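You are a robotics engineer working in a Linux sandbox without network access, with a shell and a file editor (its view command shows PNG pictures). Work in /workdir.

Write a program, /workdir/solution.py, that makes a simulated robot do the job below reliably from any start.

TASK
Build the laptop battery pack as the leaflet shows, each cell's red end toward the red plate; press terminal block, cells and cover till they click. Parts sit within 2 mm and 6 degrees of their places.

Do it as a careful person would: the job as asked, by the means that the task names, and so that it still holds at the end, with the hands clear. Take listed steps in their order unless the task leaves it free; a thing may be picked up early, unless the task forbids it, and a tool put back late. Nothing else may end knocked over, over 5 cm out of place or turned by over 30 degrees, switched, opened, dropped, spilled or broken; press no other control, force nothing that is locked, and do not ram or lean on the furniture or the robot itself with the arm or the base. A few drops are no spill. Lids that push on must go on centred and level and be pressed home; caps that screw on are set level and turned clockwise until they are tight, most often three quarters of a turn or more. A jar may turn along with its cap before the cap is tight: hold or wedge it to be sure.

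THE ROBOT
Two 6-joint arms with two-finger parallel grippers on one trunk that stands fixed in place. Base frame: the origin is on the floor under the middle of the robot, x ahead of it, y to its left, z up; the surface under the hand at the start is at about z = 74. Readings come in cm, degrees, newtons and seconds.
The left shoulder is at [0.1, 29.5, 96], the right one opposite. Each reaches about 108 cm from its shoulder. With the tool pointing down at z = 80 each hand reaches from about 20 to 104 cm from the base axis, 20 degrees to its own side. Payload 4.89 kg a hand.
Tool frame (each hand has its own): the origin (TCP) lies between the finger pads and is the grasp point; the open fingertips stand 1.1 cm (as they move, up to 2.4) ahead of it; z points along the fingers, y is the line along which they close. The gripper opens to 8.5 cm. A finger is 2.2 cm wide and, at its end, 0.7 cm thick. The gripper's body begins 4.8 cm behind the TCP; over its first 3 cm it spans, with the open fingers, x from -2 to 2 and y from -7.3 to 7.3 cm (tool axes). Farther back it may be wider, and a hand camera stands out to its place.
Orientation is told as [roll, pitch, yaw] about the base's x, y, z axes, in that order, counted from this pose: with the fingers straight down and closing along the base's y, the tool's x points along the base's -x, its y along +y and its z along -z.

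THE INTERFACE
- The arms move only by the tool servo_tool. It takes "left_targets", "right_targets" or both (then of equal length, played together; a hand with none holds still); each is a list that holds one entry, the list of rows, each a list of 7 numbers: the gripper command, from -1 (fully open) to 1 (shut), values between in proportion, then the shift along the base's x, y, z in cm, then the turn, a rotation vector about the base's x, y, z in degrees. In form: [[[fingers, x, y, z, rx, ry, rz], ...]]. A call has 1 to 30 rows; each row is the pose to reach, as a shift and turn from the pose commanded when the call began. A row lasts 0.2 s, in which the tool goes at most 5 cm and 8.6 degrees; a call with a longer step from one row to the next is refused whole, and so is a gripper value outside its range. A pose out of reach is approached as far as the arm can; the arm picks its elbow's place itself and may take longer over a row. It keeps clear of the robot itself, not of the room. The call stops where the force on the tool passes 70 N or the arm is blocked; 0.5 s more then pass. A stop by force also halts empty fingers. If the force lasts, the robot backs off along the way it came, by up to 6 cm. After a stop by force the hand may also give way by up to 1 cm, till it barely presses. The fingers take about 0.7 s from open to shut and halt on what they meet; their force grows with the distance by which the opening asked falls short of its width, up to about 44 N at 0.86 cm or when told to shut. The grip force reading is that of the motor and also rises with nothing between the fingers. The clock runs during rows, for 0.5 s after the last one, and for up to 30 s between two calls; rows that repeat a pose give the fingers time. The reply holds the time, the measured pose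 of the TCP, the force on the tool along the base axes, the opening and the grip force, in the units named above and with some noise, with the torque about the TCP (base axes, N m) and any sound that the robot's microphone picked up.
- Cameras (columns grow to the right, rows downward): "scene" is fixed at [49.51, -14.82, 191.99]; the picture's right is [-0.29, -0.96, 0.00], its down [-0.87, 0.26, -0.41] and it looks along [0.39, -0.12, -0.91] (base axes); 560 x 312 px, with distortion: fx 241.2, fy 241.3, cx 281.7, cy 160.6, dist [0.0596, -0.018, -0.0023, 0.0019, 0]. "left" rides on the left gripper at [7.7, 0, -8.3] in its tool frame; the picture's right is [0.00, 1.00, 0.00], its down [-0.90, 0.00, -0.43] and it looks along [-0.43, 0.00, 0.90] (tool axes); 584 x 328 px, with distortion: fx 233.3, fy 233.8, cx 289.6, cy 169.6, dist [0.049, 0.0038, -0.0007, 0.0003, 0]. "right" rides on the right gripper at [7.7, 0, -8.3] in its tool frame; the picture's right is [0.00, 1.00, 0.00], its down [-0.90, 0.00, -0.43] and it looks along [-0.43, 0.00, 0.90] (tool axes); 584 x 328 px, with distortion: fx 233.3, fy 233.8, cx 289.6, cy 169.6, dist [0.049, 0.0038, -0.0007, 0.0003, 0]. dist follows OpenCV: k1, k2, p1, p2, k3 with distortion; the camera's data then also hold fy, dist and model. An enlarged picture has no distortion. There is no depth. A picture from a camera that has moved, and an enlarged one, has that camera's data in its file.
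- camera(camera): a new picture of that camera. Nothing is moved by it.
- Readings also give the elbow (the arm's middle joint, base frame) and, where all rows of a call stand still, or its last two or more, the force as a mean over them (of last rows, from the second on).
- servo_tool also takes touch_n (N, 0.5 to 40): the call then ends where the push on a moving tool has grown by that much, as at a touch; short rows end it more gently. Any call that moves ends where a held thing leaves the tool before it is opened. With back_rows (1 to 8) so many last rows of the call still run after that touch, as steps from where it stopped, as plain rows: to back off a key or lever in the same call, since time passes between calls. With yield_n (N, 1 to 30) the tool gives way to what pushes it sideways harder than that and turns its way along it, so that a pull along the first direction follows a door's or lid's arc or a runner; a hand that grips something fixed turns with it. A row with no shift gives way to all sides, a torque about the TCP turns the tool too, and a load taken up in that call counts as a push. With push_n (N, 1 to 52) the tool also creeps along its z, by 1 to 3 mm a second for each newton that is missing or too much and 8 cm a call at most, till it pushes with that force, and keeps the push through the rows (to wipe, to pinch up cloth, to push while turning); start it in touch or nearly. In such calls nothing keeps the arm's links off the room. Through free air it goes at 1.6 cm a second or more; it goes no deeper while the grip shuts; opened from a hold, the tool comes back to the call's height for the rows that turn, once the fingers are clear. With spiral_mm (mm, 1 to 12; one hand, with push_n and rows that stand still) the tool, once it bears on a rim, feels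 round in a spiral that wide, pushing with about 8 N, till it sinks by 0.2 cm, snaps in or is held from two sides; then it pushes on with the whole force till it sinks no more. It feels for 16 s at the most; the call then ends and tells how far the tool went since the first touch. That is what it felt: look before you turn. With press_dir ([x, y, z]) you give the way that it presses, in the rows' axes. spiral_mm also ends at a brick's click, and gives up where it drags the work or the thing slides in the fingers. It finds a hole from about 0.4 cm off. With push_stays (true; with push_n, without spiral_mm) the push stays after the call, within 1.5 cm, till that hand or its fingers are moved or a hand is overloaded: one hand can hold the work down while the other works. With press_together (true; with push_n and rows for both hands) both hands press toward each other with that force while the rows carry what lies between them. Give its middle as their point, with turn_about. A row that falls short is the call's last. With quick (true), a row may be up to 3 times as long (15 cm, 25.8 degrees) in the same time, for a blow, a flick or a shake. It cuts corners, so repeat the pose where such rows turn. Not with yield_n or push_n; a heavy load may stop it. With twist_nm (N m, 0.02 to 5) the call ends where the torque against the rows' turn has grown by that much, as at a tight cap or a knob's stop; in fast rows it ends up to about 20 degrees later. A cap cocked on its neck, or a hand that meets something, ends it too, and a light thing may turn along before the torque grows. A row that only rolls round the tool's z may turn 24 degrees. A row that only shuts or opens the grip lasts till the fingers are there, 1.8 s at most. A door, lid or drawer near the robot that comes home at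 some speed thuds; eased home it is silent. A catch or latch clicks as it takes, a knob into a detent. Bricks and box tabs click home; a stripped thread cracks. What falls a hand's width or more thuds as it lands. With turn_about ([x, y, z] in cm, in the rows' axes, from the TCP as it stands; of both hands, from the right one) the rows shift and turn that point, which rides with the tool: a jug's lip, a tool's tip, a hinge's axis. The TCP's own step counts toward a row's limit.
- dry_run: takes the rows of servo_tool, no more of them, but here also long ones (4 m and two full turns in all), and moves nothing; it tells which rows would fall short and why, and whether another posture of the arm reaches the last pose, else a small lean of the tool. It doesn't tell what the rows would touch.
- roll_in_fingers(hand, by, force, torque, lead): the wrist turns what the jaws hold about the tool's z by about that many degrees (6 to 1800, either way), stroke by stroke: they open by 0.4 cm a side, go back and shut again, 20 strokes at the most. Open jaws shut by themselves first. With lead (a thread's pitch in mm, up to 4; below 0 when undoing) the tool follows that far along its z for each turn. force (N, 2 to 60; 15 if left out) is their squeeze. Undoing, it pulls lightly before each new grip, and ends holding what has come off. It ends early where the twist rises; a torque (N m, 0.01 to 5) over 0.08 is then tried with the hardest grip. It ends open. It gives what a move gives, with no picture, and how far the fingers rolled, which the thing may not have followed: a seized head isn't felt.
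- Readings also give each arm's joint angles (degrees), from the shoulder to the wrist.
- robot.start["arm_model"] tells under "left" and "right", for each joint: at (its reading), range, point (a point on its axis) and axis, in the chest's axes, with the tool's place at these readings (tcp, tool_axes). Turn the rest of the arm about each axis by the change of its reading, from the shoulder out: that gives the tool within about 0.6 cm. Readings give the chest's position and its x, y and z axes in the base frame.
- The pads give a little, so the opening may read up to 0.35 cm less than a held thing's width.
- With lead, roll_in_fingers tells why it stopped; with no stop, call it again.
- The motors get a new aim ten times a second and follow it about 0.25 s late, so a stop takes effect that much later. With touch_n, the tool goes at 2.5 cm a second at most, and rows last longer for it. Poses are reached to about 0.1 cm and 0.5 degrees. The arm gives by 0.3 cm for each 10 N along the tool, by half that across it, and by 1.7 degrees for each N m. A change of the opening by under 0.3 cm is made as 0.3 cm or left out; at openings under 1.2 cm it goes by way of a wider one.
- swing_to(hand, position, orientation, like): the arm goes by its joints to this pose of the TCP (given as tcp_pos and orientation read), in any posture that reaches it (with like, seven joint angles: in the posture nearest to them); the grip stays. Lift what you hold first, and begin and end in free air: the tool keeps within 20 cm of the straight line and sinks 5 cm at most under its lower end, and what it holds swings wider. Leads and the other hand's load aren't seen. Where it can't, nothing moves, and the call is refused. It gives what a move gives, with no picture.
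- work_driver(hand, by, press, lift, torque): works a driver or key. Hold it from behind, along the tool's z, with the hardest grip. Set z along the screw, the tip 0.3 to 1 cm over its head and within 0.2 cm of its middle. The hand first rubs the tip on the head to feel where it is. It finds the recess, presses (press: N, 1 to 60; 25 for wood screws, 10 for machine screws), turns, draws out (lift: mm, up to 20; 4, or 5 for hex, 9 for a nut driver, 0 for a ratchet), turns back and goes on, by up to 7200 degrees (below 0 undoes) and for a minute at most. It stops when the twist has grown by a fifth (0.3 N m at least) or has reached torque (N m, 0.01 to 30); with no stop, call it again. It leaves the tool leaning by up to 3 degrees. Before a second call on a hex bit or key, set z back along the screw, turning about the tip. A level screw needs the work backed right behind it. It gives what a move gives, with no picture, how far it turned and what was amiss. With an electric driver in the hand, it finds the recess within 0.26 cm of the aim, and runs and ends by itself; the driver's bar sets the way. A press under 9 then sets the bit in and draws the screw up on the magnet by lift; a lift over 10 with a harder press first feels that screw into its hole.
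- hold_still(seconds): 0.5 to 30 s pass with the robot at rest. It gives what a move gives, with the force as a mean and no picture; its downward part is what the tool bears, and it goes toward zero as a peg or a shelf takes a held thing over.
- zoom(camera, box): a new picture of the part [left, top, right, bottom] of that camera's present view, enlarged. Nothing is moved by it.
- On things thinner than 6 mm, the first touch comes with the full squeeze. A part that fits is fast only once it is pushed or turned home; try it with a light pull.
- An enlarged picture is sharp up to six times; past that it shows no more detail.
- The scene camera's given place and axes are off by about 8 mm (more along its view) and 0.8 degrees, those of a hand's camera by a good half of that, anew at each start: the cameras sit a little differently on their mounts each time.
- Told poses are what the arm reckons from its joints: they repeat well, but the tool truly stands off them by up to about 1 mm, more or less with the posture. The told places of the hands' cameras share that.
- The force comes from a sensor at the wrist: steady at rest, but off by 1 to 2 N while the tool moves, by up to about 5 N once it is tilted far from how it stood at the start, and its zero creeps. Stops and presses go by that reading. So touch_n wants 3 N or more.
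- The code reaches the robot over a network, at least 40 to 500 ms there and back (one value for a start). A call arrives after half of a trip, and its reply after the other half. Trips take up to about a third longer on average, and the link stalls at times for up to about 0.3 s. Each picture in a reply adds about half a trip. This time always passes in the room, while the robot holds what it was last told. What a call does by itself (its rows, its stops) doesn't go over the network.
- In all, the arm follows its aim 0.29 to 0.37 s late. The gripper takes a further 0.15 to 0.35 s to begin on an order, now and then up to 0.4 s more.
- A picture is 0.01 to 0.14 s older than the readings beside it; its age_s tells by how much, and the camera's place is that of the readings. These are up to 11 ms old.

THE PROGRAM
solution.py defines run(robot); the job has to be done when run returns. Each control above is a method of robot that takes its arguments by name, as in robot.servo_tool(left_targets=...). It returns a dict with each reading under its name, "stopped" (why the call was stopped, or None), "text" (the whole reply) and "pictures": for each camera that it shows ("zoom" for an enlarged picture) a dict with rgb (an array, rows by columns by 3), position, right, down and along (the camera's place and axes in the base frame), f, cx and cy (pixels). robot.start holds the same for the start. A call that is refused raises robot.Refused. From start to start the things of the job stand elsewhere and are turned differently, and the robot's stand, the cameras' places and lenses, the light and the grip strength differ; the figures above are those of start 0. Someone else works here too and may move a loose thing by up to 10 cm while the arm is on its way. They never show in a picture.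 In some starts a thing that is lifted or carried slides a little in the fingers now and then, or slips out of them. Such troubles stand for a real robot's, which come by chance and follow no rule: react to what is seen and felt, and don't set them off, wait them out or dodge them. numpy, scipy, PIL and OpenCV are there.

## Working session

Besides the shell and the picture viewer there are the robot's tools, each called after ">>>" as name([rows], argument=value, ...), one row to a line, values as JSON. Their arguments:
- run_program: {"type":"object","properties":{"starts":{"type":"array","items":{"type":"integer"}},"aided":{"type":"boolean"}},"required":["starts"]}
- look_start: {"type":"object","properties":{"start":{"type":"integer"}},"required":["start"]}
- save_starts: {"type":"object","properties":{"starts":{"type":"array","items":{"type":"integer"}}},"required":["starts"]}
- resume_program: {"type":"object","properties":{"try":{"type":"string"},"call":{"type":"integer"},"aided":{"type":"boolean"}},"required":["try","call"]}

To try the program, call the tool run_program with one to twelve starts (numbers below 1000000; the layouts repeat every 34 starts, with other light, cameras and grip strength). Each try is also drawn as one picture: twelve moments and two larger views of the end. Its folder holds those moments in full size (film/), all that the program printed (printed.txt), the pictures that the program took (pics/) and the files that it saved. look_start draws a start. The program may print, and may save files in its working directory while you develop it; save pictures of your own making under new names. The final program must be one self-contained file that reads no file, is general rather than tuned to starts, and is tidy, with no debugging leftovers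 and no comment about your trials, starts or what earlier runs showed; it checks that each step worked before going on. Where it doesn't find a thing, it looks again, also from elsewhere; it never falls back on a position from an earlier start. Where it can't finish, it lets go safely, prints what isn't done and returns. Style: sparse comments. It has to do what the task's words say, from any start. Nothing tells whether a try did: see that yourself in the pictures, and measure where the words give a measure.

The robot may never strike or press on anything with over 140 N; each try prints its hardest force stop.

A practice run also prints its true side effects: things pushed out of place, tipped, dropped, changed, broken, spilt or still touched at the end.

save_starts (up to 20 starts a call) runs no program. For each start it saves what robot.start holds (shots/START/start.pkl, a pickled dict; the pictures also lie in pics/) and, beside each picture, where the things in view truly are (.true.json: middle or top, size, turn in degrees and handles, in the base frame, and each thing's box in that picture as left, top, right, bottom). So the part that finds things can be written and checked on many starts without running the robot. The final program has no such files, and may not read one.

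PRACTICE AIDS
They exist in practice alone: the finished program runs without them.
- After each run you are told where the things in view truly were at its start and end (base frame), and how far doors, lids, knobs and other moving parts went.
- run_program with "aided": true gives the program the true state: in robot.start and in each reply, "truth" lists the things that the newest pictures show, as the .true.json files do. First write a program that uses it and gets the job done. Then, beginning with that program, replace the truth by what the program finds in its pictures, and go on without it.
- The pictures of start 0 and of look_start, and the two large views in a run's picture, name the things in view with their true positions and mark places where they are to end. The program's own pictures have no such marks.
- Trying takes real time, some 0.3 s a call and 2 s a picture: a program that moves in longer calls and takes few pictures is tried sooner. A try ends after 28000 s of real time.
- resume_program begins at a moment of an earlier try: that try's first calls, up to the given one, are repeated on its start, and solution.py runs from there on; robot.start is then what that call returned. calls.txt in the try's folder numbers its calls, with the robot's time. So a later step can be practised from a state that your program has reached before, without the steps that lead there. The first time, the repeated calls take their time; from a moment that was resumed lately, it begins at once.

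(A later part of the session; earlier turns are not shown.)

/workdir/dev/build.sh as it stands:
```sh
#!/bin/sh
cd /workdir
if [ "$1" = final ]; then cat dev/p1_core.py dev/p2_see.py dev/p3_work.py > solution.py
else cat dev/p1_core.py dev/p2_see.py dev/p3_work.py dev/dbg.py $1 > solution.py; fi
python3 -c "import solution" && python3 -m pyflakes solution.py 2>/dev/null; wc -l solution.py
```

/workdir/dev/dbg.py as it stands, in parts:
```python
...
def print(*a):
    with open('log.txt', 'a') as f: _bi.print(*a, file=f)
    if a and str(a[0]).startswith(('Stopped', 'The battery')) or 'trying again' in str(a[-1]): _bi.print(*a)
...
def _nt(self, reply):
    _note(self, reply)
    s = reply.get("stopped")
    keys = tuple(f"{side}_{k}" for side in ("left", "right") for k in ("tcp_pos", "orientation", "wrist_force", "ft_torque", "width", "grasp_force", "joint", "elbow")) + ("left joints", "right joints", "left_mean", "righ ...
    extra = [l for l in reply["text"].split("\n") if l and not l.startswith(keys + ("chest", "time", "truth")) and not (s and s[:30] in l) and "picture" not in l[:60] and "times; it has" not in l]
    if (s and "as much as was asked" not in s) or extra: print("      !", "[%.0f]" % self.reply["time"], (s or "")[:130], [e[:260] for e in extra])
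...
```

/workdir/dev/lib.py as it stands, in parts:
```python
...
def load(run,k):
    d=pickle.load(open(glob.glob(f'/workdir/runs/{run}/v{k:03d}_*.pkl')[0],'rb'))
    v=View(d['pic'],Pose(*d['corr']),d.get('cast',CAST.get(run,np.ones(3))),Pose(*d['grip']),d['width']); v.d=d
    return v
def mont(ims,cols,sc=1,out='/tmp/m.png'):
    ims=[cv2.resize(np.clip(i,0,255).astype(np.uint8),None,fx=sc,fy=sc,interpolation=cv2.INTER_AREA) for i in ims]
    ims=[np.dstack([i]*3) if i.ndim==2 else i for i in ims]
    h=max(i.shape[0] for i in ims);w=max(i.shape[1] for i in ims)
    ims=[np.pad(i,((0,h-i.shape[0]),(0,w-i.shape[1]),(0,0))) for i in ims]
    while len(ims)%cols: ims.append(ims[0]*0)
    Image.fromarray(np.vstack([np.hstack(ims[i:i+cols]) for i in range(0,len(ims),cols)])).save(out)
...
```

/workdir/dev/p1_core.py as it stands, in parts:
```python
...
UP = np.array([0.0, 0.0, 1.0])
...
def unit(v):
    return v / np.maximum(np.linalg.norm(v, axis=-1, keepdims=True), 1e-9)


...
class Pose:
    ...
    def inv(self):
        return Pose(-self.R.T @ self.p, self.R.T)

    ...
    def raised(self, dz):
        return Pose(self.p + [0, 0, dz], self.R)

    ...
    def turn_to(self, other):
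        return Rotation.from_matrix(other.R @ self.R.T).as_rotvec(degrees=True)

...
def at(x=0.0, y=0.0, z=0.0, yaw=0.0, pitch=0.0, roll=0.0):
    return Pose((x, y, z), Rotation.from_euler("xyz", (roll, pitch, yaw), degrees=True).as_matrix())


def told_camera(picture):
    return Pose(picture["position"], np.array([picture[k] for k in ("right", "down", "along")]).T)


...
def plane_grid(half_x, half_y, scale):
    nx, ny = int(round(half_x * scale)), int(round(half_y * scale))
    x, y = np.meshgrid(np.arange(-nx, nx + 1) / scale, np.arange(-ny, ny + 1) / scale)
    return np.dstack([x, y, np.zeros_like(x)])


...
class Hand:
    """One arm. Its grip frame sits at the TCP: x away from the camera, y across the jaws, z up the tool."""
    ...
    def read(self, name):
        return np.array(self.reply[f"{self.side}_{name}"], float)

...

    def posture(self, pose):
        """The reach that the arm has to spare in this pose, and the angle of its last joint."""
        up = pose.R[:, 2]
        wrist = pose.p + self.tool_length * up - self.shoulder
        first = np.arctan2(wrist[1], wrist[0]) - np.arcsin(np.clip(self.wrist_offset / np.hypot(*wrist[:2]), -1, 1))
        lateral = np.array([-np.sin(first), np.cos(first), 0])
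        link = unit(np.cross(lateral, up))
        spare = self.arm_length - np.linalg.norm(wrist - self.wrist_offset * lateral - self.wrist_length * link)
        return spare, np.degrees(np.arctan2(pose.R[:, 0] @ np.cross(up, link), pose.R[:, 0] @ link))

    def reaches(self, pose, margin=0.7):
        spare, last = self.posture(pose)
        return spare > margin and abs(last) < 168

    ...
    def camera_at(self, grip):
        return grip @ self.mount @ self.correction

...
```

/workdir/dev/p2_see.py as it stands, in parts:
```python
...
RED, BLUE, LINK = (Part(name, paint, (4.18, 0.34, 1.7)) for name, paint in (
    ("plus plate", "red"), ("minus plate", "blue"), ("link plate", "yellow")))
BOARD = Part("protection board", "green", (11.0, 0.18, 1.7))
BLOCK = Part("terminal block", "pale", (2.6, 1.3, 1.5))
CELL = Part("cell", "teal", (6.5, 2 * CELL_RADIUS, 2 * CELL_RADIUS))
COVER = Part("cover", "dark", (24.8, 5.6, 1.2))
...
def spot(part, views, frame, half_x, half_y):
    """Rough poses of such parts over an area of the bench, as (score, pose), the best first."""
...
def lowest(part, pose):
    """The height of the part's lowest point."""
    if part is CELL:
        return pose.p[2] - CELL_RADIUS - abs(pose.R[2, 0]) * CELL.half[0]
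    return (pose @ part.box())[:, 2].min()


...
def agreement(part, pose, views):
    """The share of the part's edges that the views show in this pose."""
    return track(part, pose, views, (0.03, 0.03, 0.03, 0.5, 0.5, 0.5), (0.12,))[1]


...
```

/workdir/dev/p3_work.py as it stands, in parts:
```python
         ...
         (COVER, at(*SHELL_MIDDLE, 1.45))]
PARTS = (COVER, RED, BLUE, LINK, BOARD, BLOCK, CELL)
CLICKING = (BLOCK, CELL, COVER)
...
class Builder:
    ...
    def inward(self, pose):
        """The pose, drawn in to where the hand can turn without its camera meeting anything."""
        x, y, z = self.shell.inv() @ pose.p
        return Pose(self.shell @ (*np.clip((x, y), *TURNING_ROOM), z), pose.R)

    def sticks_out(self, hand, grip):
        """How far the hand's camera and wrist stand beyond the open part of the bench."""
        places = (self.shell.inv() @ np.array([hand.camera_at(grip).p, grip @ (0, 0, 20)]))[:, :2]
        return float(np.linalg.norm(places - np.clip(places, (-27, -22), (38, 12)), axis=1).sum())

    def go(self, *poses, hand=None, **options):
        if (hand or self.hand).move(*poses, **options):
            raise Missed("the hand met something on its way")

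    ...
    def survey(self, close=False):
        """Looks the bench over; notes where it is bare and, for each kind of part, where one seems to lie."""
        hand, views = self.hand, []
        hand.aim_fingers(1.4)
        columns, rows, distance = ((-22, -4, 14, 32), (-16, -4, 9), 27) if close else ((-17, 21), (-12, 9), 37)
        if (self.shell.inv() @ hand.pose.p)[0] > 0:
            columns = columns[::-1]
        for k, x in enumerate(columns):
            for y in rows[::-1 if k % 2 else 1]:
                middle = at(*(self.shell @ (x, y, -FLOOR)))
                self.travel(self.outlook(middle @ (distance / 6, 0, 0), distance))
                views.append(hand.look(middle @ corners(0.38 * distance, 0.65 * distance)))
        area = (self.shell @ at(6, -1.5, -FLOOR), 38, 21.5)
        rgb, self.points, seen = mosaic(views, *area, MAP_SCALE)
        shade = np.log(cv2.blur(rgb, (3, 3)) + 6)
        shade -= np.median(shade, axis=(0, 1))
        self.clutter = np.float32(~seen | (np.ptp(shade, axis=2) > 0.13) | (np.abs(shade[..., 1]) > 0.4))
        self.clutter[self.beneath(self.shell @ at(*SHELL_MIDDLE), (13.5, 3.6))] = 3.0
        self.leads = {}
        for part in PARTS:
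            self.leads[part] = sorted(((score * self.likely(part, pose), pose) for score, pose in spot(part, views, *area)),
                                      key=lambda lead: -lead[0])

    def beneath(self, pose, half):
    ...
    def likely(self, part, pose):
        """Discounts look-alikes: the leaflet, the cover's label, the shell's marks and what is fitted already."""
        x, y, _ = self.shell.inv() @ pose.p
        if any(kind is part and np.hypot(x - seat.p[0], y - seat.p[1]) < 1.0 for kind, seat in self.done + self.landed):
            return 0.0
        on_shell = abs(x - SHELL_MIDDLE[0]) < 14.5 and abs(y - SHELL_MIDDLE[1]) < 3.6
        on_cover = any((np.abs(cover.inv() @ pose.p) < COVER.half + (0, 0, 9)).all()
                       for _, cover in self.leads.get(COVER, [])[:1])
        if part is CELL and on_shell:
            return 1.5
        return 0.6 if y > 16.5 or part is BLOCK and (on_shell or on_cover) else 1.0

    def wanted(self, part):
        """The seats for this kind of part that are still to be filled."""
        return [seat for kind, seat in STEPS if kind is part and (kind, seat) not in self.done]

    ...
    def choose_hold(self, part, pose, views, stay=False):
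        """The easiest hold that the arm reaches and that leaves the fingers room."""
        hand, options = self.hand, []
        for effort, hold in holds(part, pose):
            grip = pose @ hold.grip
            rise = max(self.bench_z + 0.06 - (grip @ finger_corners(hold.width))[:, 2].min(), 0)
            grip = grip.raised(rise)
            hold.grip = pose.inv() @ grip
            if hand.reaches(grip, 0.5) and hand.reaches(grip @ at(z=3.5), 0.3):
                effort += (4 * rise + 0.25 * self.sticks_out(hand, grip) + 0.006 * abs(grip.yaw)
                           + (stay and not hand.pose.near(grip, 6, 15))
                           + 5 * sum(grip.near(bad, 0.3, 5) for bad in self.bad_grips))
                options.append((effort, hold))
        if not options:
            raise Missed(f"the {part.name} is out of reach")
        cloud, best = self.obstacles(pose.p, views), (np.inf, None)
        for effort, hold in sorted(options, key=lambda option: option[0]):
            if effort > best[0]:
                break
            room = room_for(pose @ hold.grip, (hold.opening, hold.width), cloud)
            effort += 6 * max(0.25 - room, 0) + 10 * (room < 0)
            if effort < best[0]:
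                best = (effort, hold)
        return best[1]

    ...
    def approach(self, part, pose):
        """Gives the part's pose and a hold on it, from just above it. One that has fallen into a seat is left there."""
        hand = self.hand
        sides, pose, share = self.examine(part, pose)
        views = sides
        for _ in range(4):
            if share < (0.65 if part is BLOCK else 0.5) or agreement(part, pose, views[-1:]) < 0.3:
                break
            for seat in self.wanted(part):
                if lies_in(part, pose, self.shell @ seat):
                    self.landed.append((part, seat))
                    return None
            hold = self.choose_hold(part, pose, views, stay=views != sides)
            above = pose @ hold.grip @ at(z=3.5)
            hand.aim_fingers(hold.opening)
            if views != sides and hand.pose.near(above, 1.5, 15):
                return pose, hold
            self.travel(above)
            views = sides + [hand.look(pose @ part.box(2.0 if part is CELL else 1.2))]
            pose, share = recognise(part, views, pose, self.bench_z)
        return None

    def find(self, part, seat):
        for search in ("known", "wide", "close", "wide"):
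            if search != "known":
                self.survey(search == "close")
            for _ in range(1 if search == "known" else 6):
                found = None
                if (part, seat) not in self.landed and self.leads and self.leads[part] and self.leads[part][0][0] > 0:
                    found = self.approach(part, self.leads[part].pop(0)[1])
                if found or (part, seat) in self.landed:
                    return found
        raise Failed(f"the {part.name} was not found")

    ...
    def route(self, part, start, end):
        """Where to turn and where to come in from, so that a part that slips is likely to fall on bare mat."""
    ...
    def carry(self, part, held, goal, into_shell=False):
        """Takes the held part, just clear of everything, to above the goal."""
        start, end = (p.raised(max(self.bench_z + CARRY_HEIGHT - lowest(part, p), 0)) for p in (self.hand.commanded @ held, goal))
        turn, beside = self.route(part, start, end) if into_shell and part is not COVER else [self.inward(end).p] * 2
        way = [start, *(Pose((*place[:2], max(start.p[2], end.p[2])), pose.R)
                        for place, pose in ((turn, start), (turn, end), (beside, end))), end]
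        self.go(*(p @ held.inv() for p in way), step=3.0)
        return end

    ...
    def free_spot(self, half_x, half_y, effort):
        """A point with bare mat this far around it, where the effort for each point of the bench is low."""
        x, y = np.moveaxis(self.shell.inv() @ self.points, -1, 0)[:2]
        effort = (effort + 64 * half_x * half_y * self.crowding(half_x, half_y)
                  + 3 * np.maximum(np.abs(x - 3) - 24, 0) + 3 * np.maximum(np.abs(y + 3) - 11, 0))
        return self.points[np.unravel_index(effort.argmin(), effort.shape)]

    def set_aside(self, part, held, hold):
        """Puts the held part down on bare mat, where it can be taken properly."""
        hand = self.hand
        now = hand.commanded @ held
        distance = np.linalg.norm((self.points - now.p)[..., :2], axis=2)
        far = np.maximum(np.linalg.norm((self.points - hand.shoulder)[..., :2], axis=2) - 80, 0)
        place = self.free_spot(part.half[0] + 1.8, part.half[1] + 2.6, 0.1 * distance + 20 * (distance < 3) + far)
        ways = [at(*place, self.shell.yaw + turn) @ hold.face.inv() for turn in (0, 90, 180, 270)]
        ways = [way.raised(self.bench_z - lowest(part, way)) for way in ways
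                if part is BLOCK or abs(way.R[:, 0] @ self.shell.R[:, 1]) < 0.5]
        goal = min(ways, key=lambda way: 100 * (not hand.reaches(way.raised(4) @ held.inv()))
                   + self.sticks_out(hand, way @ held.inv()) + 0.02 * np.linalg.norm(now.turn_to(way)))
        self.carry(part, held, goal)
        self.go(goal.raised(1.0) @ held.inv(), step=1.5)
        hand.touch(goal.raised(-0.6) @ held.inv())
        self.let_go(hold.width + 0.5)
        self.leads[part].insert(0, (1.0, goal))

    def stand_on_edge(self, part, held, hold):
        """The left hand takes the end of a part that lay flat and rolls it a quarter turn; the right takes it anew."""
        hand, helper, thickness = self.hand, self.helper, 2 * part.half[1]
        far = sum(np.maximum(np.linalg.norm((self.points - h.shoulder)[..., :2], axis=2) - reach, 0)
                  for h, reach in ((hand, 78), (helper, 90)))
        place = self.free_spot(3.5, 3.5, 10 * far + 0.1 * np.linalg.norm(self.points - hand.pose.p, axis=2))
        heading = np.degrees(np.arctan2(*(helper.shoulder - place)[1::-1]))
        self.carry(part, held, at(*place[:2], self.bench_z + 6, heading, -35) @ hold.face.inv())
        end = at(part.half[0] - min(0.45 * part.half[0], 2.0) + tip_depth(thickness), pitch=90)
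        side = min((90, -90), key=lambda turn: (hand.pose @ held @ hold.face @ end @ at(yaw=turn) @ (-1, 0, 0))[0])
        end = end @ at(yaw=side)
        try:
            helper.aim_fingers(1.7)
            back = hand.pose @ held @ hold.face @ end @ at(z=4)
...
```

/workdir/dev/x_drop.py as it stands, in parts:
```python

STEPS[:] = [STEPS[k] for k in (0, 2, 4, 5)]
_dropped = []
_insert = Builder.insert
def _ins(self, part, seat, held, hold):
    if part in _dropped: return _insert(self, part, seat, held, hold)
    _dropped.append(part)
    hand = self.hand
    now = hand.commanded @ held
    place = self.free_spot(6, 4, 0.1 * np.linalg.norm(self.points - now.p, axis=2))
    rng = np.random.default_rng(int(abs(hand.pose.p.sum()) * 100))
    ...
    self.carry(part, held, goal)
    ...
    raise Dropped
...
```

>>> run_program(starts=[8,13], aided=true)

```text
start 8: the program ran to its end; ended at 678 s after 252 calls; force stops 0; side effects: none; picture: runs/014_start8/film.png
truly, at the start (base frame, cm): blue minus plate middle [58.1, -9.3, 75.4], turned -90.0 degrees; yellow link plate middle [58.2, -15.7, 75.4], turned -90.0 degrees; yellow link plate middle [58.1, -6.1, 75.4], turned -90.0 degrees; red plus plate middle [58.2, -12.5, 75.4], turned -90.0 degrees; protection board middle [58.1, -2.9, 75.3], turned 0.0 degrees; white terminal block middle [73.7, -28.0, 74.7], turned 44.0 degrees; lithium cell middle [55.2, -24.1, 75.4], turned -1.0 degrees; lithium cell middle [48.3, -34.7, 75.2], turned -17.0 degrees; lithium cell middle [56.7, -53.5, 74.9], turned -146.0 degrees; lithium cell middle [48.0, -17.1, 74.9], turned 125.0 degrees; lithium cell middle [71.9, -39.7, 74.9], turned -177.0 degrees; lithium cell middle [54.8, -41.1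, 75.4], turned -1.0 degrees; battery pack cover middle [81.6, -18.7, 74.6], turned -92.0 degrees; cell cradle middle [55.0, -32.5, 74.5], turned -91.0 degrees; battery pack shell middle [67.5, -23.0, 75.2], turned -90.0 degrees; slotted parts stand middle [58.1, -9.3, 74.5], turned -90.0 degrees
truly, at the end (base frame, cm): blue minus plate middle [58.1, -9.3, 75.4], turned -90.0 degrees; yellow link plate middle [67.1, -25.4, 75.5], turned -90.0 degrees; yellow link plate middle [58.1, -6.1, 75.4], turned -90.0 degrees; red plus plate middle [67.1, -32.5, 75.5], turned -90.0 degrees; protection board middle [69.7, -21.9, 75.5], turned -90.0 degrees; white terminal block middle [67.6, -34.7, 75.4], turned -90.0 degrees; lithium cell middle [55.2, -24.1, 75.4], turned -1.0 degrees; lithium cell middle [48.3, -34.7, 75.2], turned -17.0 degrees; lithium cell middle [56.7, -53.5, 74.9], turned -146.0 degrees; lithium cell middle [48.0, -17.1, 74.9], turned 125.0 degrees; lithium cell middle [71.9, -39.7, 74.9], turned -177.0 degrees; lithium cell middle [54.8, -41.1, 75.4], turned -1.0 degrees; battery pack cover middle [81.6, -18.7, 74.6], turned -92.0 degrees; battery pack shell middle [67.5, -22.9, 75.2], turned -90.0 degrees; cell cradle middle [55.0, -32.5, 74.5], turned -91.0 degrees; battery leaflet middle [98.0, -26.7, 87.3], turned -94.0 degrees
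the plus plate slipped out of the fingers - trying again
the link plate slipped out of the fingers - trying again
the protection board slipped out of the fingers - trying again
the terminal block slipped out of the fingers - trying again
the hand met something on its way - trying again
The battery pack is built.

start 13: the program ran to its end; ended at 625 s after 270 calls; force stops 0; side effects: none; picture: runs/014_start13/film.png
truly, at the start (base frame, cm): blue minus plate middle [72.0, -8.6, 75.4], turned -83.0 degrees; yellow link plate middle [72.8, -14.9, 75.4], turned -83.0 degrees; yellow link plate middle [71.6, -5.4, 75.4], turned -83.0 degrees; red plus plate middle [72.4, -11.7, 75.4], turned -83.0 degrees; protection board middle [71.2, -2.2, 75.3], turned 7.0 degrees; white terminal block middle [92.8, -37.8, 74.7], turned 106.0 degrees; lithium cell middle [62.7, -24.2, 74.9], turned -91.0 degrees; lithium cell middle [62.6, -36.1, 74.9], turned -98.0 degrees; lithium cell middle [67.2, -21.9, 74.9], turned 97.0 degrees; lithium cell middle [87.9, -44.8, 74.9], turned -115.0 degrees; lithium cell middle [69.9, -34.8, 75.4], turned -110.0 degrees; lithium cell middle [74.9, -56.4, 74.9], turned 155.0 degrees; battery pack cover middle [94.0, -20.1, 74.6], turned -76.0 degrees; laptop drive middle [32.0, -60.0, 90.3], turned -83.0 degrees; cell cradle middle [70.1, -36.3, 74.5], turned -93.0 degrees; slotted parts stand middle [72.0, -8.6, 74.5], turned -83.0 degrees
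truly, at the end (base frame, cm): blue minus plate middle [72.0, -8.6, 75.4], turned -83.0 degrees; yellow link plate middle [82.0, -25.5, 75.5], turned -90.0 degrees; yellow link plate middle [80.9, -2.1, 74.9], turned -48.0 degrees; red plus plate middle [82.1, -32.5, 75.5], turned 90.0 degrees; protection board middle [84.7, -22.0, 75.5], turned 90.0 degrees; white terminal block middle [82.5, -34.7, 75.4], turned -90.0 degrees; lithium cell middle [62.7, -24.2, 74.9], turned -91.0 degrees; lithium cell middle [62.6, -36.1, 74.9], turned -98.0 degrees; lithium cell middle [67.2, -21.9, 74.9], turned 97.0 degrees; lithium cell middle [87.9, -44.8, 74.9], turned -115.0 degrees; lithium cell middle [70.0, -34.9, 75.4], turned -110.0 degrees; lithium cell middle [74.9, -56.4, 74.9], turned 155.0 degrees; battery pack cover middle [94.0, -20.1, 74.6], turned -76.0 degrees; battery pack shell middle [82.5, -22.9, 75.2], turned -90.0 degrees; cell cradle middle [70.1, -36.3, 74.5], turned -93.0 degrees; slotted parts stand middle [72.0, -8.6, 74.5], turned -83.0 degrees
the plus plate slipped out of the fingers - trying again
the link plate slipped out of the fingers - trying again
the protection board slipped out of the fingers - trying again
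the terminal block slipped out of the fingers - trying again
The battery pack is built.
```

```bash
cd /workdir/runs; for s in 8 13; do echo == $s; tail -n +3 014_start$s/log.txt | grep -v -E "^      (press|marks)|snap|pressed|slipped" | sed 's/true-est//; s/the commanded pose.*//; s/tilt.*//' | awk '/rec[0-9]/{last=$0; n++; next} {if(last!="") print n"x" last; last=""; n=0; print}' | sed 's/  */ /g' | cut -c1-190 | grep -v -E "survey|route|inhand|taken" ; done
```

```text
== 8
[54 v10] ===== 0 plus plate
3x[99 v17] rec3 (-9.55 -8.82 0.72 | 1.5 -0.3 90.0) 0.78 [ 0.11 -0.06 0.02] yaw -0.2 
[99 v17] hold (0.00 0.00 2.55 | 0.0 0.0 0.0) open 1.74 fit yaw 0
3x[167 v24] rec3 (-18.68 5.75 0.17 | -0.0 -0.1 77.8) 0.98 [ 0.09 -0.03 0.07] yaw -0.0 
[167 v24] hold (0.00 -0.00 2.55 | 0.0 0.0 0.0) open 1.74 fit yaw -12
[184 v25] lower True (-0.03 0.02 0.01 | 0.2 -0.1 0.2) [-0.1 0.8 1.3]
[189 v26] sits True (-0.04 -0.01 0.01 | 0.5 -0.1 0.4) 0.87 [-0.06 -0.05 -0.01] yaw -0.3 
[189 v26] ===== 1 link plate
3x[199 v29] rec3 (-6.32 -8.83 0.74 | -0.7 -0.1 90.3) 0.79 [ 0.1 -0.03 0. ] yaw -0.6 
[199 v29] hold (0.00 0.00 2.55 | 0.0 0.0 0.0) open 1.74 fit yaw 1
3x[266 v36] rec3 (-17.87 6.11 -0.48 | 89.8 -0.4 114.0) 0.88 [0.09 0.02 0.09] yaw -0.2 
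[266 v36] hold (-0.71 2.32 0.00 | -90.0 0.0 0.0) open 3.10 stand yaw 24
[285 v37] left grasp True 0.38 [ 0.5 -1.1 0.3] (64.59 -2.40 81.97 | -54.9 -0.1 53.1) (64.59 -2.45 81.94 | -54.8 -0.2 52.9) [ 22.8 48.4 0. 110.1 212.5 78.5 81.7]
[307 v37] stood (0.31 -0.00 -2.44 | -0.0 -0.1 0.0) 0.38
[328 v38] lower True (-0.05 0.07 0.03 | 0.2 -0.2 -0.3) [-0.1 0.3 1.5]
[333 v39] sits True (0.00 0.03 0.00 | 0.5 -0.0 -0.3) 0.81 [ 0.08 -0.08 -0.01] yaw -0.2 
[333 v39] ===== 2 protection board
2x[339 v41] rec2 (-1.99 -17.48 1.11 | -50.8 -3.2 32.1) 0.37 [-9.84 10.33 12.8 ] yaw 57.6 
5x[402 v50] rec3 (-19.08 -8.87 0.69 | -0.0 0.0 90.4) 0.71 [ 0.09 -0.02 -0.05] yaw -0.7 
[402 v50] hold (0.00 0.00 2.54 | 0.0 0.0 0.0) open 1.58 fit yaw 1
3x[469 v57] rec3 (-19.65 5.45 0.18 | -0.2 0.1 101.0) 0.77 [ 0.06 -0.06 -0.04] yaw -0.3 
[469 v57] hold (0.00 -0.00 2.54 | 0.0 0.0 0.0) open 1.58 fit yaw 11
[490 v58] lower True (-0.07 0.08 -0.00 | 0.0 -0.0 0.2) [-0.2 0.4 2. ]
[495 v59] sits True (-0.02 0.04 0.00 | -0.6 -0.0 -0.3) 0.68 [-0. 0.08 -0.01] yaw -0.3 
[495 v59] ===== 3 terminal block
2x[503 v61] rec2 (6.02 6.66 0.04 | -0.2 0.3 -136.0) 1.15 [-0.1 0.04 -0. ] yaw -0.3 
[503 v61] hold (-0.00 0.00 2.66 | 0.0 0.0 -90.0) open 4.00 fit yaw 44
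3x[571 v68] rec3 (21.65 -2.38 -0.05 | 89.9 0.3 -170.5) 0.98 [-0.12 -0.01 -0.02] yaw -179.8 
[571 v68] hold (-0.00 1.75 1.93 | 0.0 -35.0 -90.0) open 4.00 aside yaw 9
 ! [585] stopped in row 17 (right hand): the arm was blocked (forearm on something outside); 
the hand met something on its way - trying again
 ! [587] stopped in row 4 (right hand): the arm was blocked (forearm on something outside); 
 ! [588] stopped in row 5 (right hand): the arm was blocked (forearm on something outside); 
 ! [591] ['the right forearm leant on something, up to 27 N', 'hardest press of base, trunk or arm so far: 79 N', 'stops so far: 3']
 ! [592] ['the right forearm leant on something, up to 14 N', 'hardest press of base, trunk or arm so far: 79 N', 'stops so far: 3']
 ! [594] ['hardest press of base, trunk or arm so far: 79 N', 'stops so far: 3']
 ! [597] ['hardest press of base, trunk or arm so far: 79 N', 'stops so far: 3']
 ! [599] ['hardest press of base, trunk or arm so far: 79 N', 'stops so far: 3']
 ! [603] ['hardest press of base, trunk or arm so far: 79 N', 'stops so far: 3']
 ! [606] ['hardest press of base, trunk or arm so far: 79 N', 'stops so far: 3']
 ! [638] ['hardest press of base, trunk or arm so far: 79 N', 'stops so far: 3']
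1x[638 v73] rec1 (25.97 4.33 0.04 | -0.4 0.1 179.3) 1.20 [-0.13 -0.07 -0. ] yaw -0.6 
 ! [642] ['hardest press of base, trunk or arm so far: 79 N', 'stops so far: 3']
1x[642 v74] rec2 (25.98 4.35 0.03 | -0.6 -0.1 179.2) 1.20 [-0.12 -0.05 0.01] yaw -0.5 
[642 v74] hold (0.00 -0.00 2.66 | 0.0 0.0 -90.0) open 4.00 fit yaw -1
 ! [645] ['hardest press of base, trunk or arm so far: 79 N', 'stops so far: 3']
 ! [647] ['hardest press of base, trunk or arm so far: 79 N', 'stops so far: 3']
 ! [649] ['hardest press of base, trunk or arm so far: 79 N', 'stops so far: 3']
 ! [651] ['hardest press of base, trunk or arm so far: 79 N', 'stops so far: 3']
 ! [656] ['hardest press of base, trunk or arm so far: 79 N', 'stops so far: 3']
 ! [658] ['hardest press of base, trunk or arm so far: 79 N', 'stops so far: 3']
 ! [661] stopped in row 7 (right hand): the force on the tool changed by as much as was asked; 
[661 v75] lower True (0.07 -0.01 0.23 | -0.1 0.0 -0.2) [-0.5 -1.2 -0.2]
 ! [662] ['hardest press of base, trunk or arm so far: 79 N', 'stops so far: 3']
 ! [664] ['hardest press of base, trunk or arm so far: 79 N', 'stops so far: 3']
 ! [666] ['hardest press of base, trunk or arm so far: 79 N', 'stops so far: 3']
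 ! [668] stopped in row 8 (right hand): the force on the tool changed by as much as was asked; 
 ! [672] ['hardest press of base, trunk or arm so far: 79 N', 'stops so far: 3']
 ! [674] ['hardest press of base, trunk or arm so far: 79 N', 'stops so far: 3']
[674 v76] sits True (-0.04 -0.05 -0.01 | -0.0 -0.0 -0.1) 0.82 [ 0.09 -0.11 -0.01] yaw -0.3 
The battery pack is built.
 ! [676] ['hardest press of base, trunk or arm so far: 79 N', 'stops so far: 3']
 ! [677] ['hardest press of base, trunk or arm so far: 79 N', 'stops so far: 3']
== 13
[49 v10] ===== 0 plus plate
3x[88 v17] rec3 (-10.26 -9.61 0.72 | -0.9 -0.1 97.0) 0.75 [-0.02 0.02 -0.07] yaw 0.1 
[88 v17] hold (0.00 -0.00 2.55 | 0.0 0.0 0.0) open 1.74 fit yaw 7
9x[172 v30] rec2 (9.11 0.44 0.75 | 21.9 1.7 89.5) 0.26 [ 1.78 -19.1 6.32] yaw -15.4 
3x[230 v45] rec3 (29.19 2.05 -0.49 | 90.0 0.1 58.5) 0.86 [-0.02 -0.06 0.04] yaw 15.6 
[230 v45] hold (-0.71 2.31 0.00 | -90.0 0.0 0.0) open 3.10 stand yaw -32
[248 v46] left grasp True 0.4 [-1.7 2.6 1.1] (63.48 -12.91 82.20 | -55.3 -0.1 46.6) (63.50 -12.90 82.26 | -55.5 0.0 46.5) [ 30.8 51.9 0. 99.4 206. 79.8 82.7]
[268 v46] stood (0.36 -0.00 -2.65 | -0.0 -0.1 0.0) 0.4
[286 v47] lower True (0.01 -0.02 -0.00 | -0.2 -0.1 0.1) [ 0.5 -0.3 0.9]
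[291 v48] sits True (0.02 -0.02 0.00 | 0.9 0.0 0.0) 0.83 [ 0.01 0.02 -0.1 ] yaw 0.0 
[291 v48] ===== 1 link plate
3x[300 v51] rec3 (-16.64 -10.41 0.72 | -0.9 -0.1 97.0) 0.77 [-0.05 -0.02 -0.07] yaw 0.0 
[300 v51] hold (0.00 0.00 2.55 | 0.0 0.0 0.0) open 1.74 fit yaw 7
3x[364 v58] rec3 (-7.11 -9.22 0.71 | -0.6 -0.1 97.1) 0.74 [-0.03 0. -0.06] yaw -0.1 
[364 v58] hold (0.00 0.00 2.55 | 0.0 0.0 0.0) open 1.74 fit yaw 7
[380 v59] lower True (-0.01 0.07 0.00 | 0.1 -0.0 -0.1) [-0.4 0. 1.3]
[384 v60] sits True (-0.01 -0.00 0.01 | 0.7 -0.1 -0.4) 0.80 [ 0.03 0. -0.1 ] yaw -0.9 
[384 v60] ===== 2 protection board
3x[393 v63] rec3 (-19.78 -10.80 0.66 | 0.3 0.2 97.2) 0.68 [-0.05 0.01 -0.11] yaw -0.1 
[393 v63] hold (-0.00 0.00 2.54 | 0.0 0.0 0.0) open 1.58 fit yaw 7
3x[454 v70] rec3 (21.41 -3.85 0.17 | -24.1 0.7 125.6) 0.69 [-0.04 0.04 -0.01] yaw 0.5 
[454 v70] hold (0.00 0.00 2.54 | 0.0 0.0 0.0) open 1.58 fit yaw 35
[473 v71] lower True (0.00 -0.05 0.03 | -0.0 0.3 -0.0) [ 0.4 -0.3 0.9]
[478 v72] sits True (0.01 0.03 0.00 | 0.5 0.1 -0.1) 0.65 [-0.03 0. -0.1 ] yaw 0.1 
[478 v72] ===== 3 terminal block
2x[486 v74] rec2 (15.74 10.81 0.05 | 0.1 -0.1 -74.0) 1.20 [ 0.03 0.01 -0.1 ] yaw 0.1 
[486 v74] hold (0.00 -0.00 2.66 | 0.0 0.0 90.0) open 4.00 fit yaw -74
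3x[551 v81] rec3 (-20.51 4.64 -0.05 | 90.1 0.3 -48.3) 1.01 [ 0.06 -0.09 -0.04] yaw -179.6 
[551 v81] hold (-0.00 2.06 1.60 | 0.0 55.0 90.0) open 4.00 aside yaw -49
[571 v81] aside (-2.00 -6.75 0.12 | 0.0 0.0 -90.0)
2x[580 v83] rec2 (-2.11 -6.76 0.05 | -0.2 0.0 -91.3) 1.09 [-0. -0.01 -0.1 ] yaw 0.4 
[580 v83] hold (0.00 0.00 2.66 | 0.0 0.0 -90.0) open 4.00 fit yaw 89
 ! [610] stopped in row 3 (right hand): it sank and bears again, or is held from two sides; 
[610 v84] lower True (0.02 -0.07 0.04 | -0.1 -0.5 -0.2) [ 1.1 -0.5 1.3]
[622 v85] sits True (0.01 0.02 -0.01 | -1.1 0.0 0.2) 0.94 [ 0. 0.01 -0.1 ] yaw 0.1 
The battery pack is built.
```

```bash
cd /workdir/runs; ls 014_start8/film; grep -E "survey" 014_start13/log.txt | cut -c1-200; grep -E "rec[0-9]" 014_start13/log.txt | sed -n 4,13p | cut -c1-90;  grep -E "rec[0-9]|survey" 014_start8/log.txt | sed -n 16,23p | cut -c1-170; cd ../dev; cat > t_x.py <<'EOF'
exec(open('/workdir/dev/lib.py').read())
ims=[np.array(Image.open(f'/workdir/shots/{s}/pics/000_scene.png').convert('RGB')) for s in (8,5,0,12)]
mont(ims,2,1.25)
EOF
ls ../shots/8/pics; python3 t_x.py
```

```text
00_0s.png
01_30s.png
02_53s.png
03_99s.png
04_118s.png
05_180s.png
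06_215s.png
07_293s.png
08_347s.png
09_462s.png
10_563s.png
11_678s.png
[58 v14] survey cove:0.98 plus:0.76,0.43 minu:0.90 link:0.95,0.90 prot:0.81 term:0.85,0.53 cell:0.99
[117 v21] survey cove:0.94 plus:1.28,0.43 minu:0.89 link:0.89,0.89 prot:0.79 term:0.88,0.83 cell:0.99
[197 v42] survey cove:0.94 plus:1.27,0.49 minu:0.97 link:0.96,0.93 prot:0.88 term:0.96,0.73 cell:1.00
[328 v55] survey cove:0.97 plus:0.44 minu:0.93 link:0.90,0.90 prot:0.83 term:0.89,0.53 cell:0.99
[422 v67] survey cove:0.97 plus:0.44 minu:0.91 link:0.91 prot:0.95 term:0.85,0.52 cell:0.99
[514 v78] survey cove:0.97 plus:0.44 minu:0.93 link:0.93 prot:0.00 term:0.97,0.48 cell:0.99
[147 v22]  rec1 (20.72 -3.12 -0.51 | 86.6 0.7 60.4) 0.96 true-est [-0.07 -0.04  0.03] yaw 
[149 v23]  rec2 (20.70 -3.14 -0.49 | 89.9 0.1 60.8) 0.85 true-est [-0.04 -0.06  0.05] yaw 
[152 v24]  rec3 (20.70 -3.14 -0.49 | 89.9 0.1 60.8) 0.63 true-est [ 5.11 -0.06  2.89] yaw 
[156 v25]  rec1 (1.13 -0.77 1.41 | -35.6 35.1 69.4) 0.41 true-est [ 11.35 -23.81 -10.2 ] y
[159 v26]  rec2 (1.61 -0.53 0.41 | -32.7 28.2 74.6) -0.03 true-est [  9.06 -23.88 -10.82] 
[162 v27]  rec1 (-4.57 0.28 1.36 | 21.7 3.1 90.8) 0.35 true-est [  1.39 -32.08  10.81] yaw
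[166 v28]  rec2 (-5.48 0.41 0.76 | -18.8 0.7 90.3) 0.24 true-est [  1.42 -32.42 -12.42] ya
[170 v29]  rec1 (8.26 0.33 1.28 | -19.7 2.5 89.7) 0.36 true-est [  1.88 -19.14  -8.69] yaw
[172 v30]  rec2 (9.11 0.44 0.75 | 21.9 1.7 89.5) 0.26 true-est [  1.78 -19.1    6.32] yaw 
[226 v43]  rec1 (29.18 2.06 -0.48 | 89.5 0.5 58.3) 0.91 true-est [-0.03 -0.07  0.05] yaw 1
[336 v40]  rec1 (-2.44 -16.92 0.91 | 65.7 8.1 30.6) 0.49 true-est [-10.01   4.82 -14.8 ] yaw 59.2 tilt 0
[339 v41]  rec2 (-1.99 -17.48 1.11 | -50.8 -3.2 32.1) 0.37 true-est [-9.84 10.33 12.8 ] yaw 57.6 tilt 0
[354 v45] survey cove:0.93 plus:0.48 minu:0.99 link:0.93 prot:0.71,0.62 term:1.01,0.55 cell:0.99
[386 v46]  rec1 (-2.38 -16.98 0.76 | 65.7 8.5 30.1) 0.49 true-est [-10.18   4.86 -14.77] yaw 59.6 tilt 0
[389 v47]  rec2 (-2.08 -17.30 1.15 | -51.3 -5.7 35.6) 0.35 true-est [-8.86 10.22 13.36] yaw 54.2 tilt 0
[395 v48]  rec1 (-19.10 -8.90 0.66 | 0.3 0.5 90.7) 0.68 true-est [ 0.11 -0.04 -0.02] yaw -0.9 tilt 0
[398 v49]  rec2 (-19.08 -8.88 0.69 | 0.0 0.0 90.4) 0.74 true-est [ 0.1  -0.02 -0.05] yaw -0.7 tilt 0
[402 v50]  rec3 (-19.08 -8.87 0.69 | -0.0 0.0 90.4) 0.71 true-est [ 0.09 -0.02 -0.05] yaw -0.7 tilt 0
000_left.json
000_left.png
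000_left.true.json
000_right.json
000_right.png
000_right.true.json
000_scene.json
000_scene.png
000_scene.true.json
```

View /tmp/m.png

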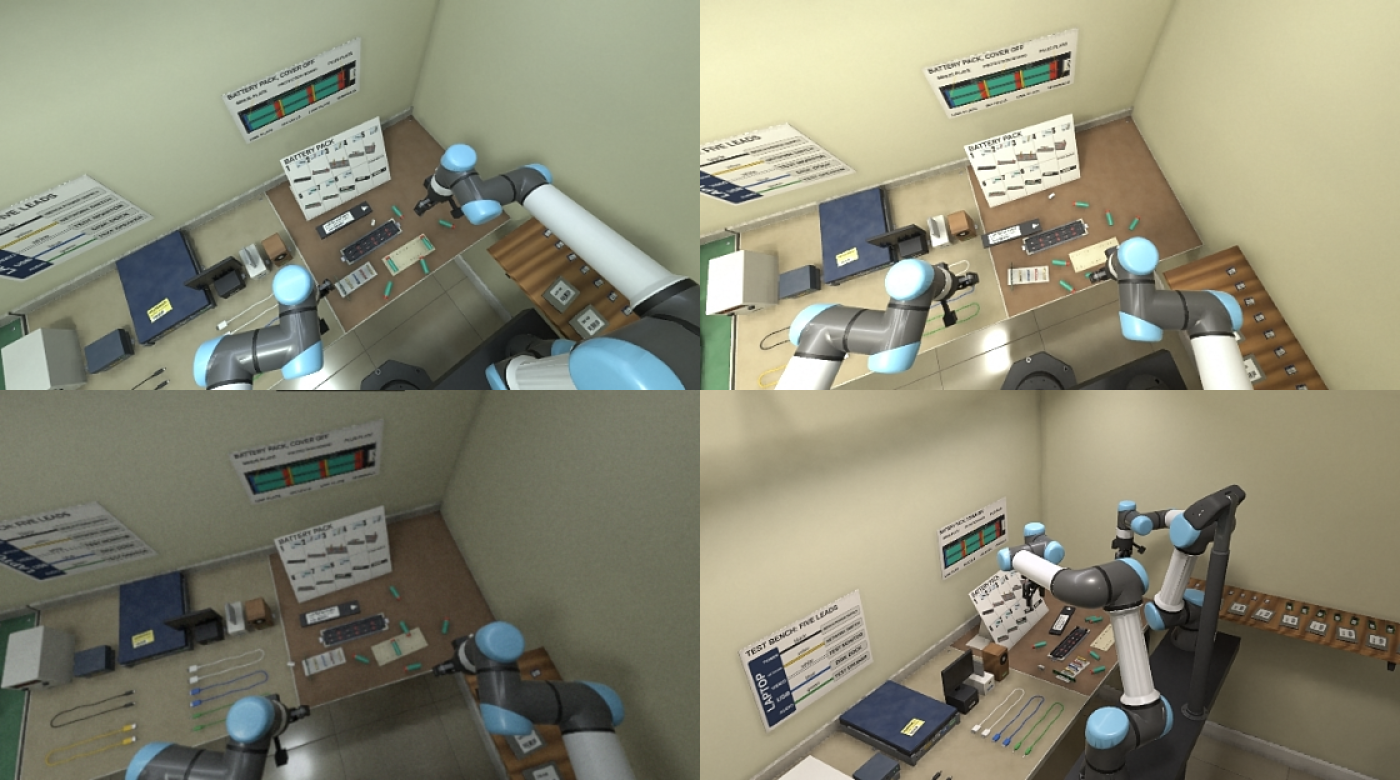

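```bash
cd /workdir/dev; cat > t_x.py <<'EOF'
exec(open('/workdir/dev/lib.py').read())
import json
class R: pass
ims=[]
for st,sh in ((5,(67,-32)),(8,(67,-22)),(13,(82,-22)),(3,(82,-27))):
    r=R(); r.start=pickle.load(open(f'/workdir/shots/{st}/start.pkl','rb'))
    h=Hand(r,'right')
    if st==5: print(h.shoulder,h.arm_length,h.wrist_offset,h.wrist_length,h.tool_length); print(np.array(r.start['arm_model']['right']['point']))
    p=r.start['pictures']['scene']; cam=told_camera(p)
    for z in (74,89.5):
        g=at(*sh,z,-90)@at(15,-5)@plane_grid(55,50,3)
        q=cam.inv()@g
        uv,_=cv2.projectPoints(q.reshape(-1,3),np.zeros(3),np.zeros(3),np.array([[p['f'],0,p['cx']],[0,p.get('fy',p['f']),p['cy']],[0,0,1.]]),np.array(p['dist'],float))
        uv=uv.reshape(*g.shape[:2],2).astype(np.float32)
        im=np.ascontiguousarray(cv2.remap(p['rgb'],uv[...,0],uv[...,1],cv2.INTER_CUBIC)[::-1])
        for x in range(-40,71,10): cv2.line(im,((x+40)*3,0),((x+40)*3,301),(0,255,255) if x else (255,0,0),1) if x in(0,30,50) else None
        for y in (-30,0,20,40): cv2.line(im,(0,(45-y)*3),(331,(45-y)*3),(0,255,255) if y else (255,0,0),1)
        ims.append(im)
mont(ims,4,1.05)
EOF
python3 t_x.py
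```

```text
[  6. -42.  96.] 81.70439203394392 12.6956 10.006962 24.209181
[[  6.   -42.     0.  ]
 [ 10.84 -29.08   0.  ]
 [ 10.84 -29.08   0.  ]
 [ -3.99 -37.51  41.07]
 [ 31.5  -50.8   31.05]
 [ 35.95 -38.91  31.05]
 [ 45.32 -42.42  21.05]]
```

View /tmp/m.png

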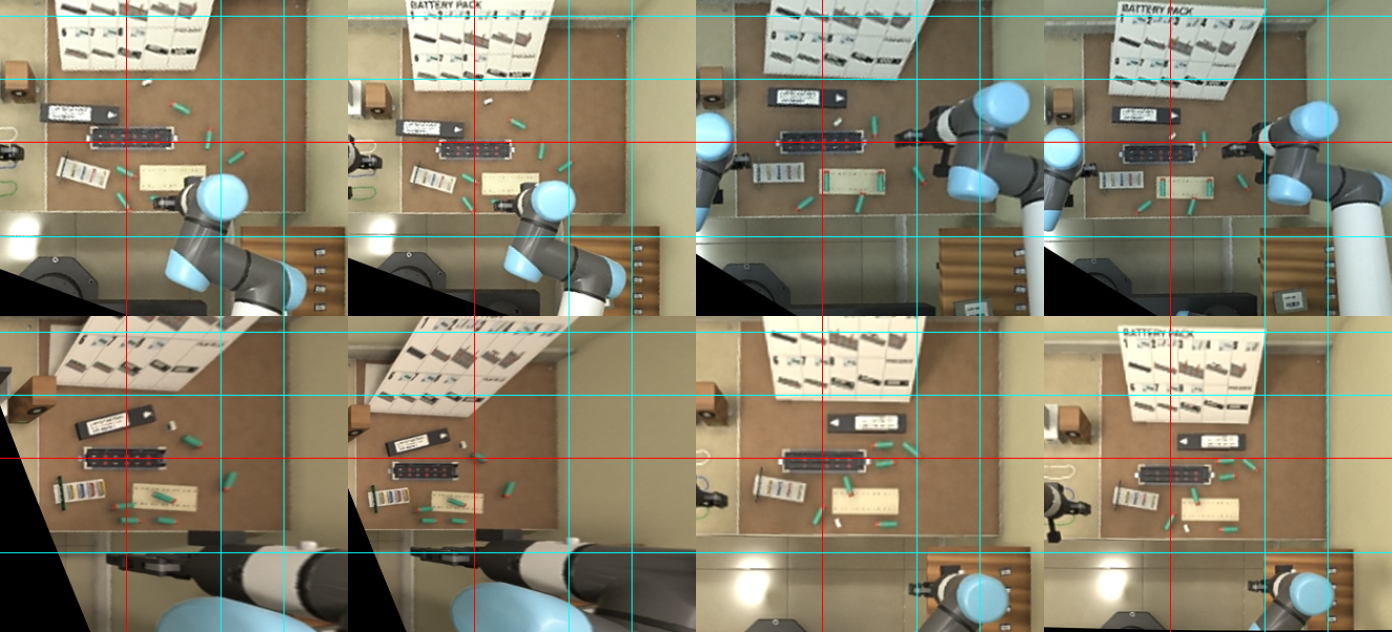

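```bash
cd /workdir/dev; python3 - <<'EOF'
def rep(a,b):
    global s
    assert s.count(a)==1,(a,s.count(a))
    s=s.replace(a,b)
s=open('p1_core.py').read()
a=s.index('    def posture(self, pose):'); b=s.index('    def reaches(self')
s=s[:a]+'''    def wrist(self, pose):
        """From the shoulder: the wrist's middle and the forearm's end. Also the way that the wrist's link points."""
        middle = pose @ (0, 0, self.tool_length) - self.shoulder
        first = np.arctan2(middle[1], middle[0]) - np.arcsin(np.clip(self.wrist_offset / np.hypot(*middle[:2]), -1, 1))
        lateral = np.array([-np.sin(first), np.cos(first), 0])
        link = unit(np.cross(lateral, pose.R[:, 2]))
        return middle, middle - self.wrist_offset * lateral - self.wrist_length * link, link

    def posture(self, pose):
        """The reach that the arm has to spare in this pose, and the angle of its last joint."""
        _, end, link = self.wrist(pose)
        x, _, up = pose.R.T
        return self.arm_length - np.linalg.norm(end), np.degrees(np.arctan2(x @ np.cross(up, link), x @ link))

    def limbs(self, pose):
        """Points along the wrist and the forearm."""
        middle, end, _ = self.wrist(pose)
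        elbow = (end + UP * np.sqrt(max(self.arm_length ** 2 - end @ end, 0))) / 2
        return self.shoulder + np.array([middle] + [end + k * (elbow - end) for k in (0, 0.25, 0.5, 0.75)])

'''+s[b:]
open('p1_core.py','w').write(s)
s=open('p3_work.py').read()
a=s.index('    def sticks_out(self'); b=s.index('    def go(self')
s=s[:a]+'''    def sticks_out(self, grip):
        """How far the camera stands beyond the open part of the bench; more where the arm comes near the room."""
        camera = (self.shell.inv() @ self.hand.camera_at(grip).p)[:2]
        x, y, z = (self.shell.inv() @ self.hand.limbs(grip)).T
        bench, wall, leaflet = 11 - z, x - 49, y - 11 - 0.7 * z
        shelf, left_side = np.min([x - 20, -19 - y, 24 - z], axis=0), np.min([-20 - x, y - 3, 20 - z], axis=0)
        return float(np.linalg.norm(camera - np.clip(camera, (-27, -22), (44, 12)))
                     + 12 * max(np.max([bench, wall, leaflet, shelf, left_side]), 0))

'''+s[b:]
s=s.replace('self.sticks_out(hand, ','self.sticks_out(')
rep('''        turn, beside = self.route(part, start, end) if into_shell and part is not COVER else [self.inward(end).p] * 2
        way = [start, *(Pose((*place[:2], max(start.p[2], end.p[2])), pose.R)
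                        for place, pose in ((turn, start), (turn, end), (beside, end))), end]
''','''        stops = [(self.inward(start).p, start), (self.inward(end).p, end)]
        if into_shell:
            turn, beside = (end.p, end.p) if part is COVER else self.route(part, start, end)
            stops = [(turn, start), (turn, end), (beside, end)]
        way = [start, *(Pose((*place[:2], max(start.p[2], end.p[2])), pose.R) for place, pose in stops), end]
''')
rep('''        far = np.maximum(np.linalg.norm((self.points - hand.shoulder)[..., :2], axis=2) - 80, 0)
        place = self.free_spot(part.half[0] + 1.8, part.half[1] + 2.6, 0.1 * distance + 20 * (distance < 3) + far)
        ways = [at(*place, self.shell.yaw + turn) @ hold.face.inv() for turn in (0, 90, 180, 270)]
        ways = [way.raised(self.bench_z - lowest(part, way)) for way in ways
                if part is BLOCK or abs(way.R[:, 0] @ self.shell.R[:, 1]) < 0.5]
        goal = min(ways, key=lambda way: 100 * (not hand.reaches(way.raised(4) @ held.inv()))
                   + self.sticks_out(way @ held.inv()) + 0.02 * np.linalg.norm(now.turn_to(way)))
''','''        far = np.maximum(np.linalg.norm((self.points - hand.shoulder)[..., :2], axis=2) - 80, 0)
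        effort, ways = 0.1 * distance + 20 * (distance < 3) + far, []
        for _ in range(6):
            place, bother = self.free_spot(part.half[0] + 1.8, part.half[1] + 2.6, effort)
            effort = effort + 100 * (np.linalg.norm(self.points - place, axis=2) < 7)
            for turn in range(0, 360, 30):
                way = at(*place, self.shell.yaw + turn) @ hold.face.inv()
                way = way.raised(self.bench_z - lowest(part, way))
                if part is BLOCK or abs(way.R[:, 0] @ self.shell.R[:, 1]) < 0.3:
                    ways.append((bother + 200 * (not hand.reaches(way.raised(4) @ held.inv()))
                                 + 3 * self.sticks_out(way @ held.inv()) + 0.02 * np.linalg.norm(now.turn_to(way)), way))
        goal = min(ways, key=lambda option: option[0])[1]
''')
rep('''        """A point with bare mat this far around it, where the effort for each point of the bench is low."""''',
'''        """The point that has bare mat this far around it at the least effort, and the whole effort there."""''')
rep('''        return self.points[np.unravel_index(effort.argmin(), effort.shape)]''','''        return self.points[np.unravel_index(effort.argmin(), effort.shape)], effort.min()''')
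rep('''        place = self.free_spot(3.5, 3.5,''','''        place, _ = self.free_spot(3.5, 3.5,''')
rep('''PARTS = (COVER, RED, BLUE, LINK, BOARD, BLOCK, CELL)''','''PARTS = (COVER, CELL, RED, BLUE, LINK, BOARD, BLOCK)''')
rep('''            self.leads[part] = sorted(((score * self.likely(part, pose), pose) for score, pose in spot(part, views, *area)),
                                      key=lambda lead: -lead[0])
''','''            found = spot(part, views, *area) if self.wanted(part) else []
            self.leads[part] = sorted(((score * self.likely(part, pose), pose) for score, pose in found), key=lambda lead: -lead[0])
''')
rep('''        on_cover = any((np.abs(cover.inv() @ pose.p) < COVER.half + (0, 0, 9)).all()
                       for _, cover in self.leads.get(COVER, [])[:1])
        if part is CELL and on_shell:
            return 1.5
        return 0.6 if y > 16.5 or part is BLOCK and (on_shell or on_cover) else 1.0
''','''        if part is CELL and on_shell:
            return 1.5
        other = COVER if part is BLOCK else CELL
        on_other = any(score > 0.7 and (np.abs(lead.inv() @ pose.p) < other.half + (0, 0, 9)).all()
                       for score, lead in self.leads.get(other, []))
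        return 0.6 if y > 16.5 or on_other or part is BLOCK and on_shell else 1.0
''')
rep('''        """Discounts look-alikes: the leaflet, the cover's label, the shell's marks and what is fitted already."""''',
'''        """Discounts look-alikes and what is fitted already; a cell that lies on the shell has to go first."""''')
rep('''            if share < (0.65 if part is BLOCK else 0.5) or agreement(part, pose, views[-1:]) < 0.3:
                break
''','''            if share < (0.65 if part is BLOCK else 0.5) or agreement(part, pose, views[-1:]) < 0.3:
                break
''')
open('p3_work.py','w').write(s)
s=open('dbg.py').read()
rep('''and "picture" not in l[:60]''','''and "picture" not in l[:60] and "so far" not in l''')
open('dbg.py','w').write(s)
s=open('x_drop.py').read()
rep("place = self.free_spot","place, _ = self.free_spot")
open('x_drop.py','w').write(s)
EOF
./build.sh
```

```text
1452 solution.py
```

```bash
cd /workdir/dev; python3 - <<'EOF'
def rep(a,b):
    global s
    assert s.count(a)==1,(a,s.count(a))
    s=s.replace(a,b)
s=open('p3_work.py').read()
rep('''        for search in ("known", "wide", "close", "wide"):
            if search != "known":
                self.survey(search == "close")
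            for _ in range(1 if search == "known" else 6):
''','''        for search, tries in (("known", 1), ("wide", 2), ("wide", 3), ("close", 6), ("close", 6)):
            if search != "known":
                self.survey(search == "close")
            for _ in range(tries):
''')
rep("if part is CELL and on_shell:","if part in (CELL, LINK) and on_shell:")
rep("a cell that lies on the shell has to go first","of several, one that lies on the shell goes first")
open('p3_work.py','w').write(s)
EOF
./build.sh; cat > rep.sh <<'EOF'
#!/bin/sh
# short report of a run's logs
for d in /workdir/runs/$1_start*; do echo "== ${d##*/} $(grep -c ===== $d/log.txt) steps; sits: $(grep 'sits' $d/log.txt | sed 's/.*) \([0-9.]*\) .*/\1/' | tr '\n' ' ')"
awk '/=====/{step=$4" "$5} /trying again|Stopped|dbg error|sits False|lower False|aside|stand |marks|  ! /{ if ($0 !~ /heard: snap/) print "  " step ":" $0 }' $d/log.txt | sed 's/; the commanded pose is now the measured one//; s/  */ /g; s/stopped in //' | cut -c1-${2:-150}; done
EOF
chmod +x rep.sh
```

```text
1452 solution.py
```

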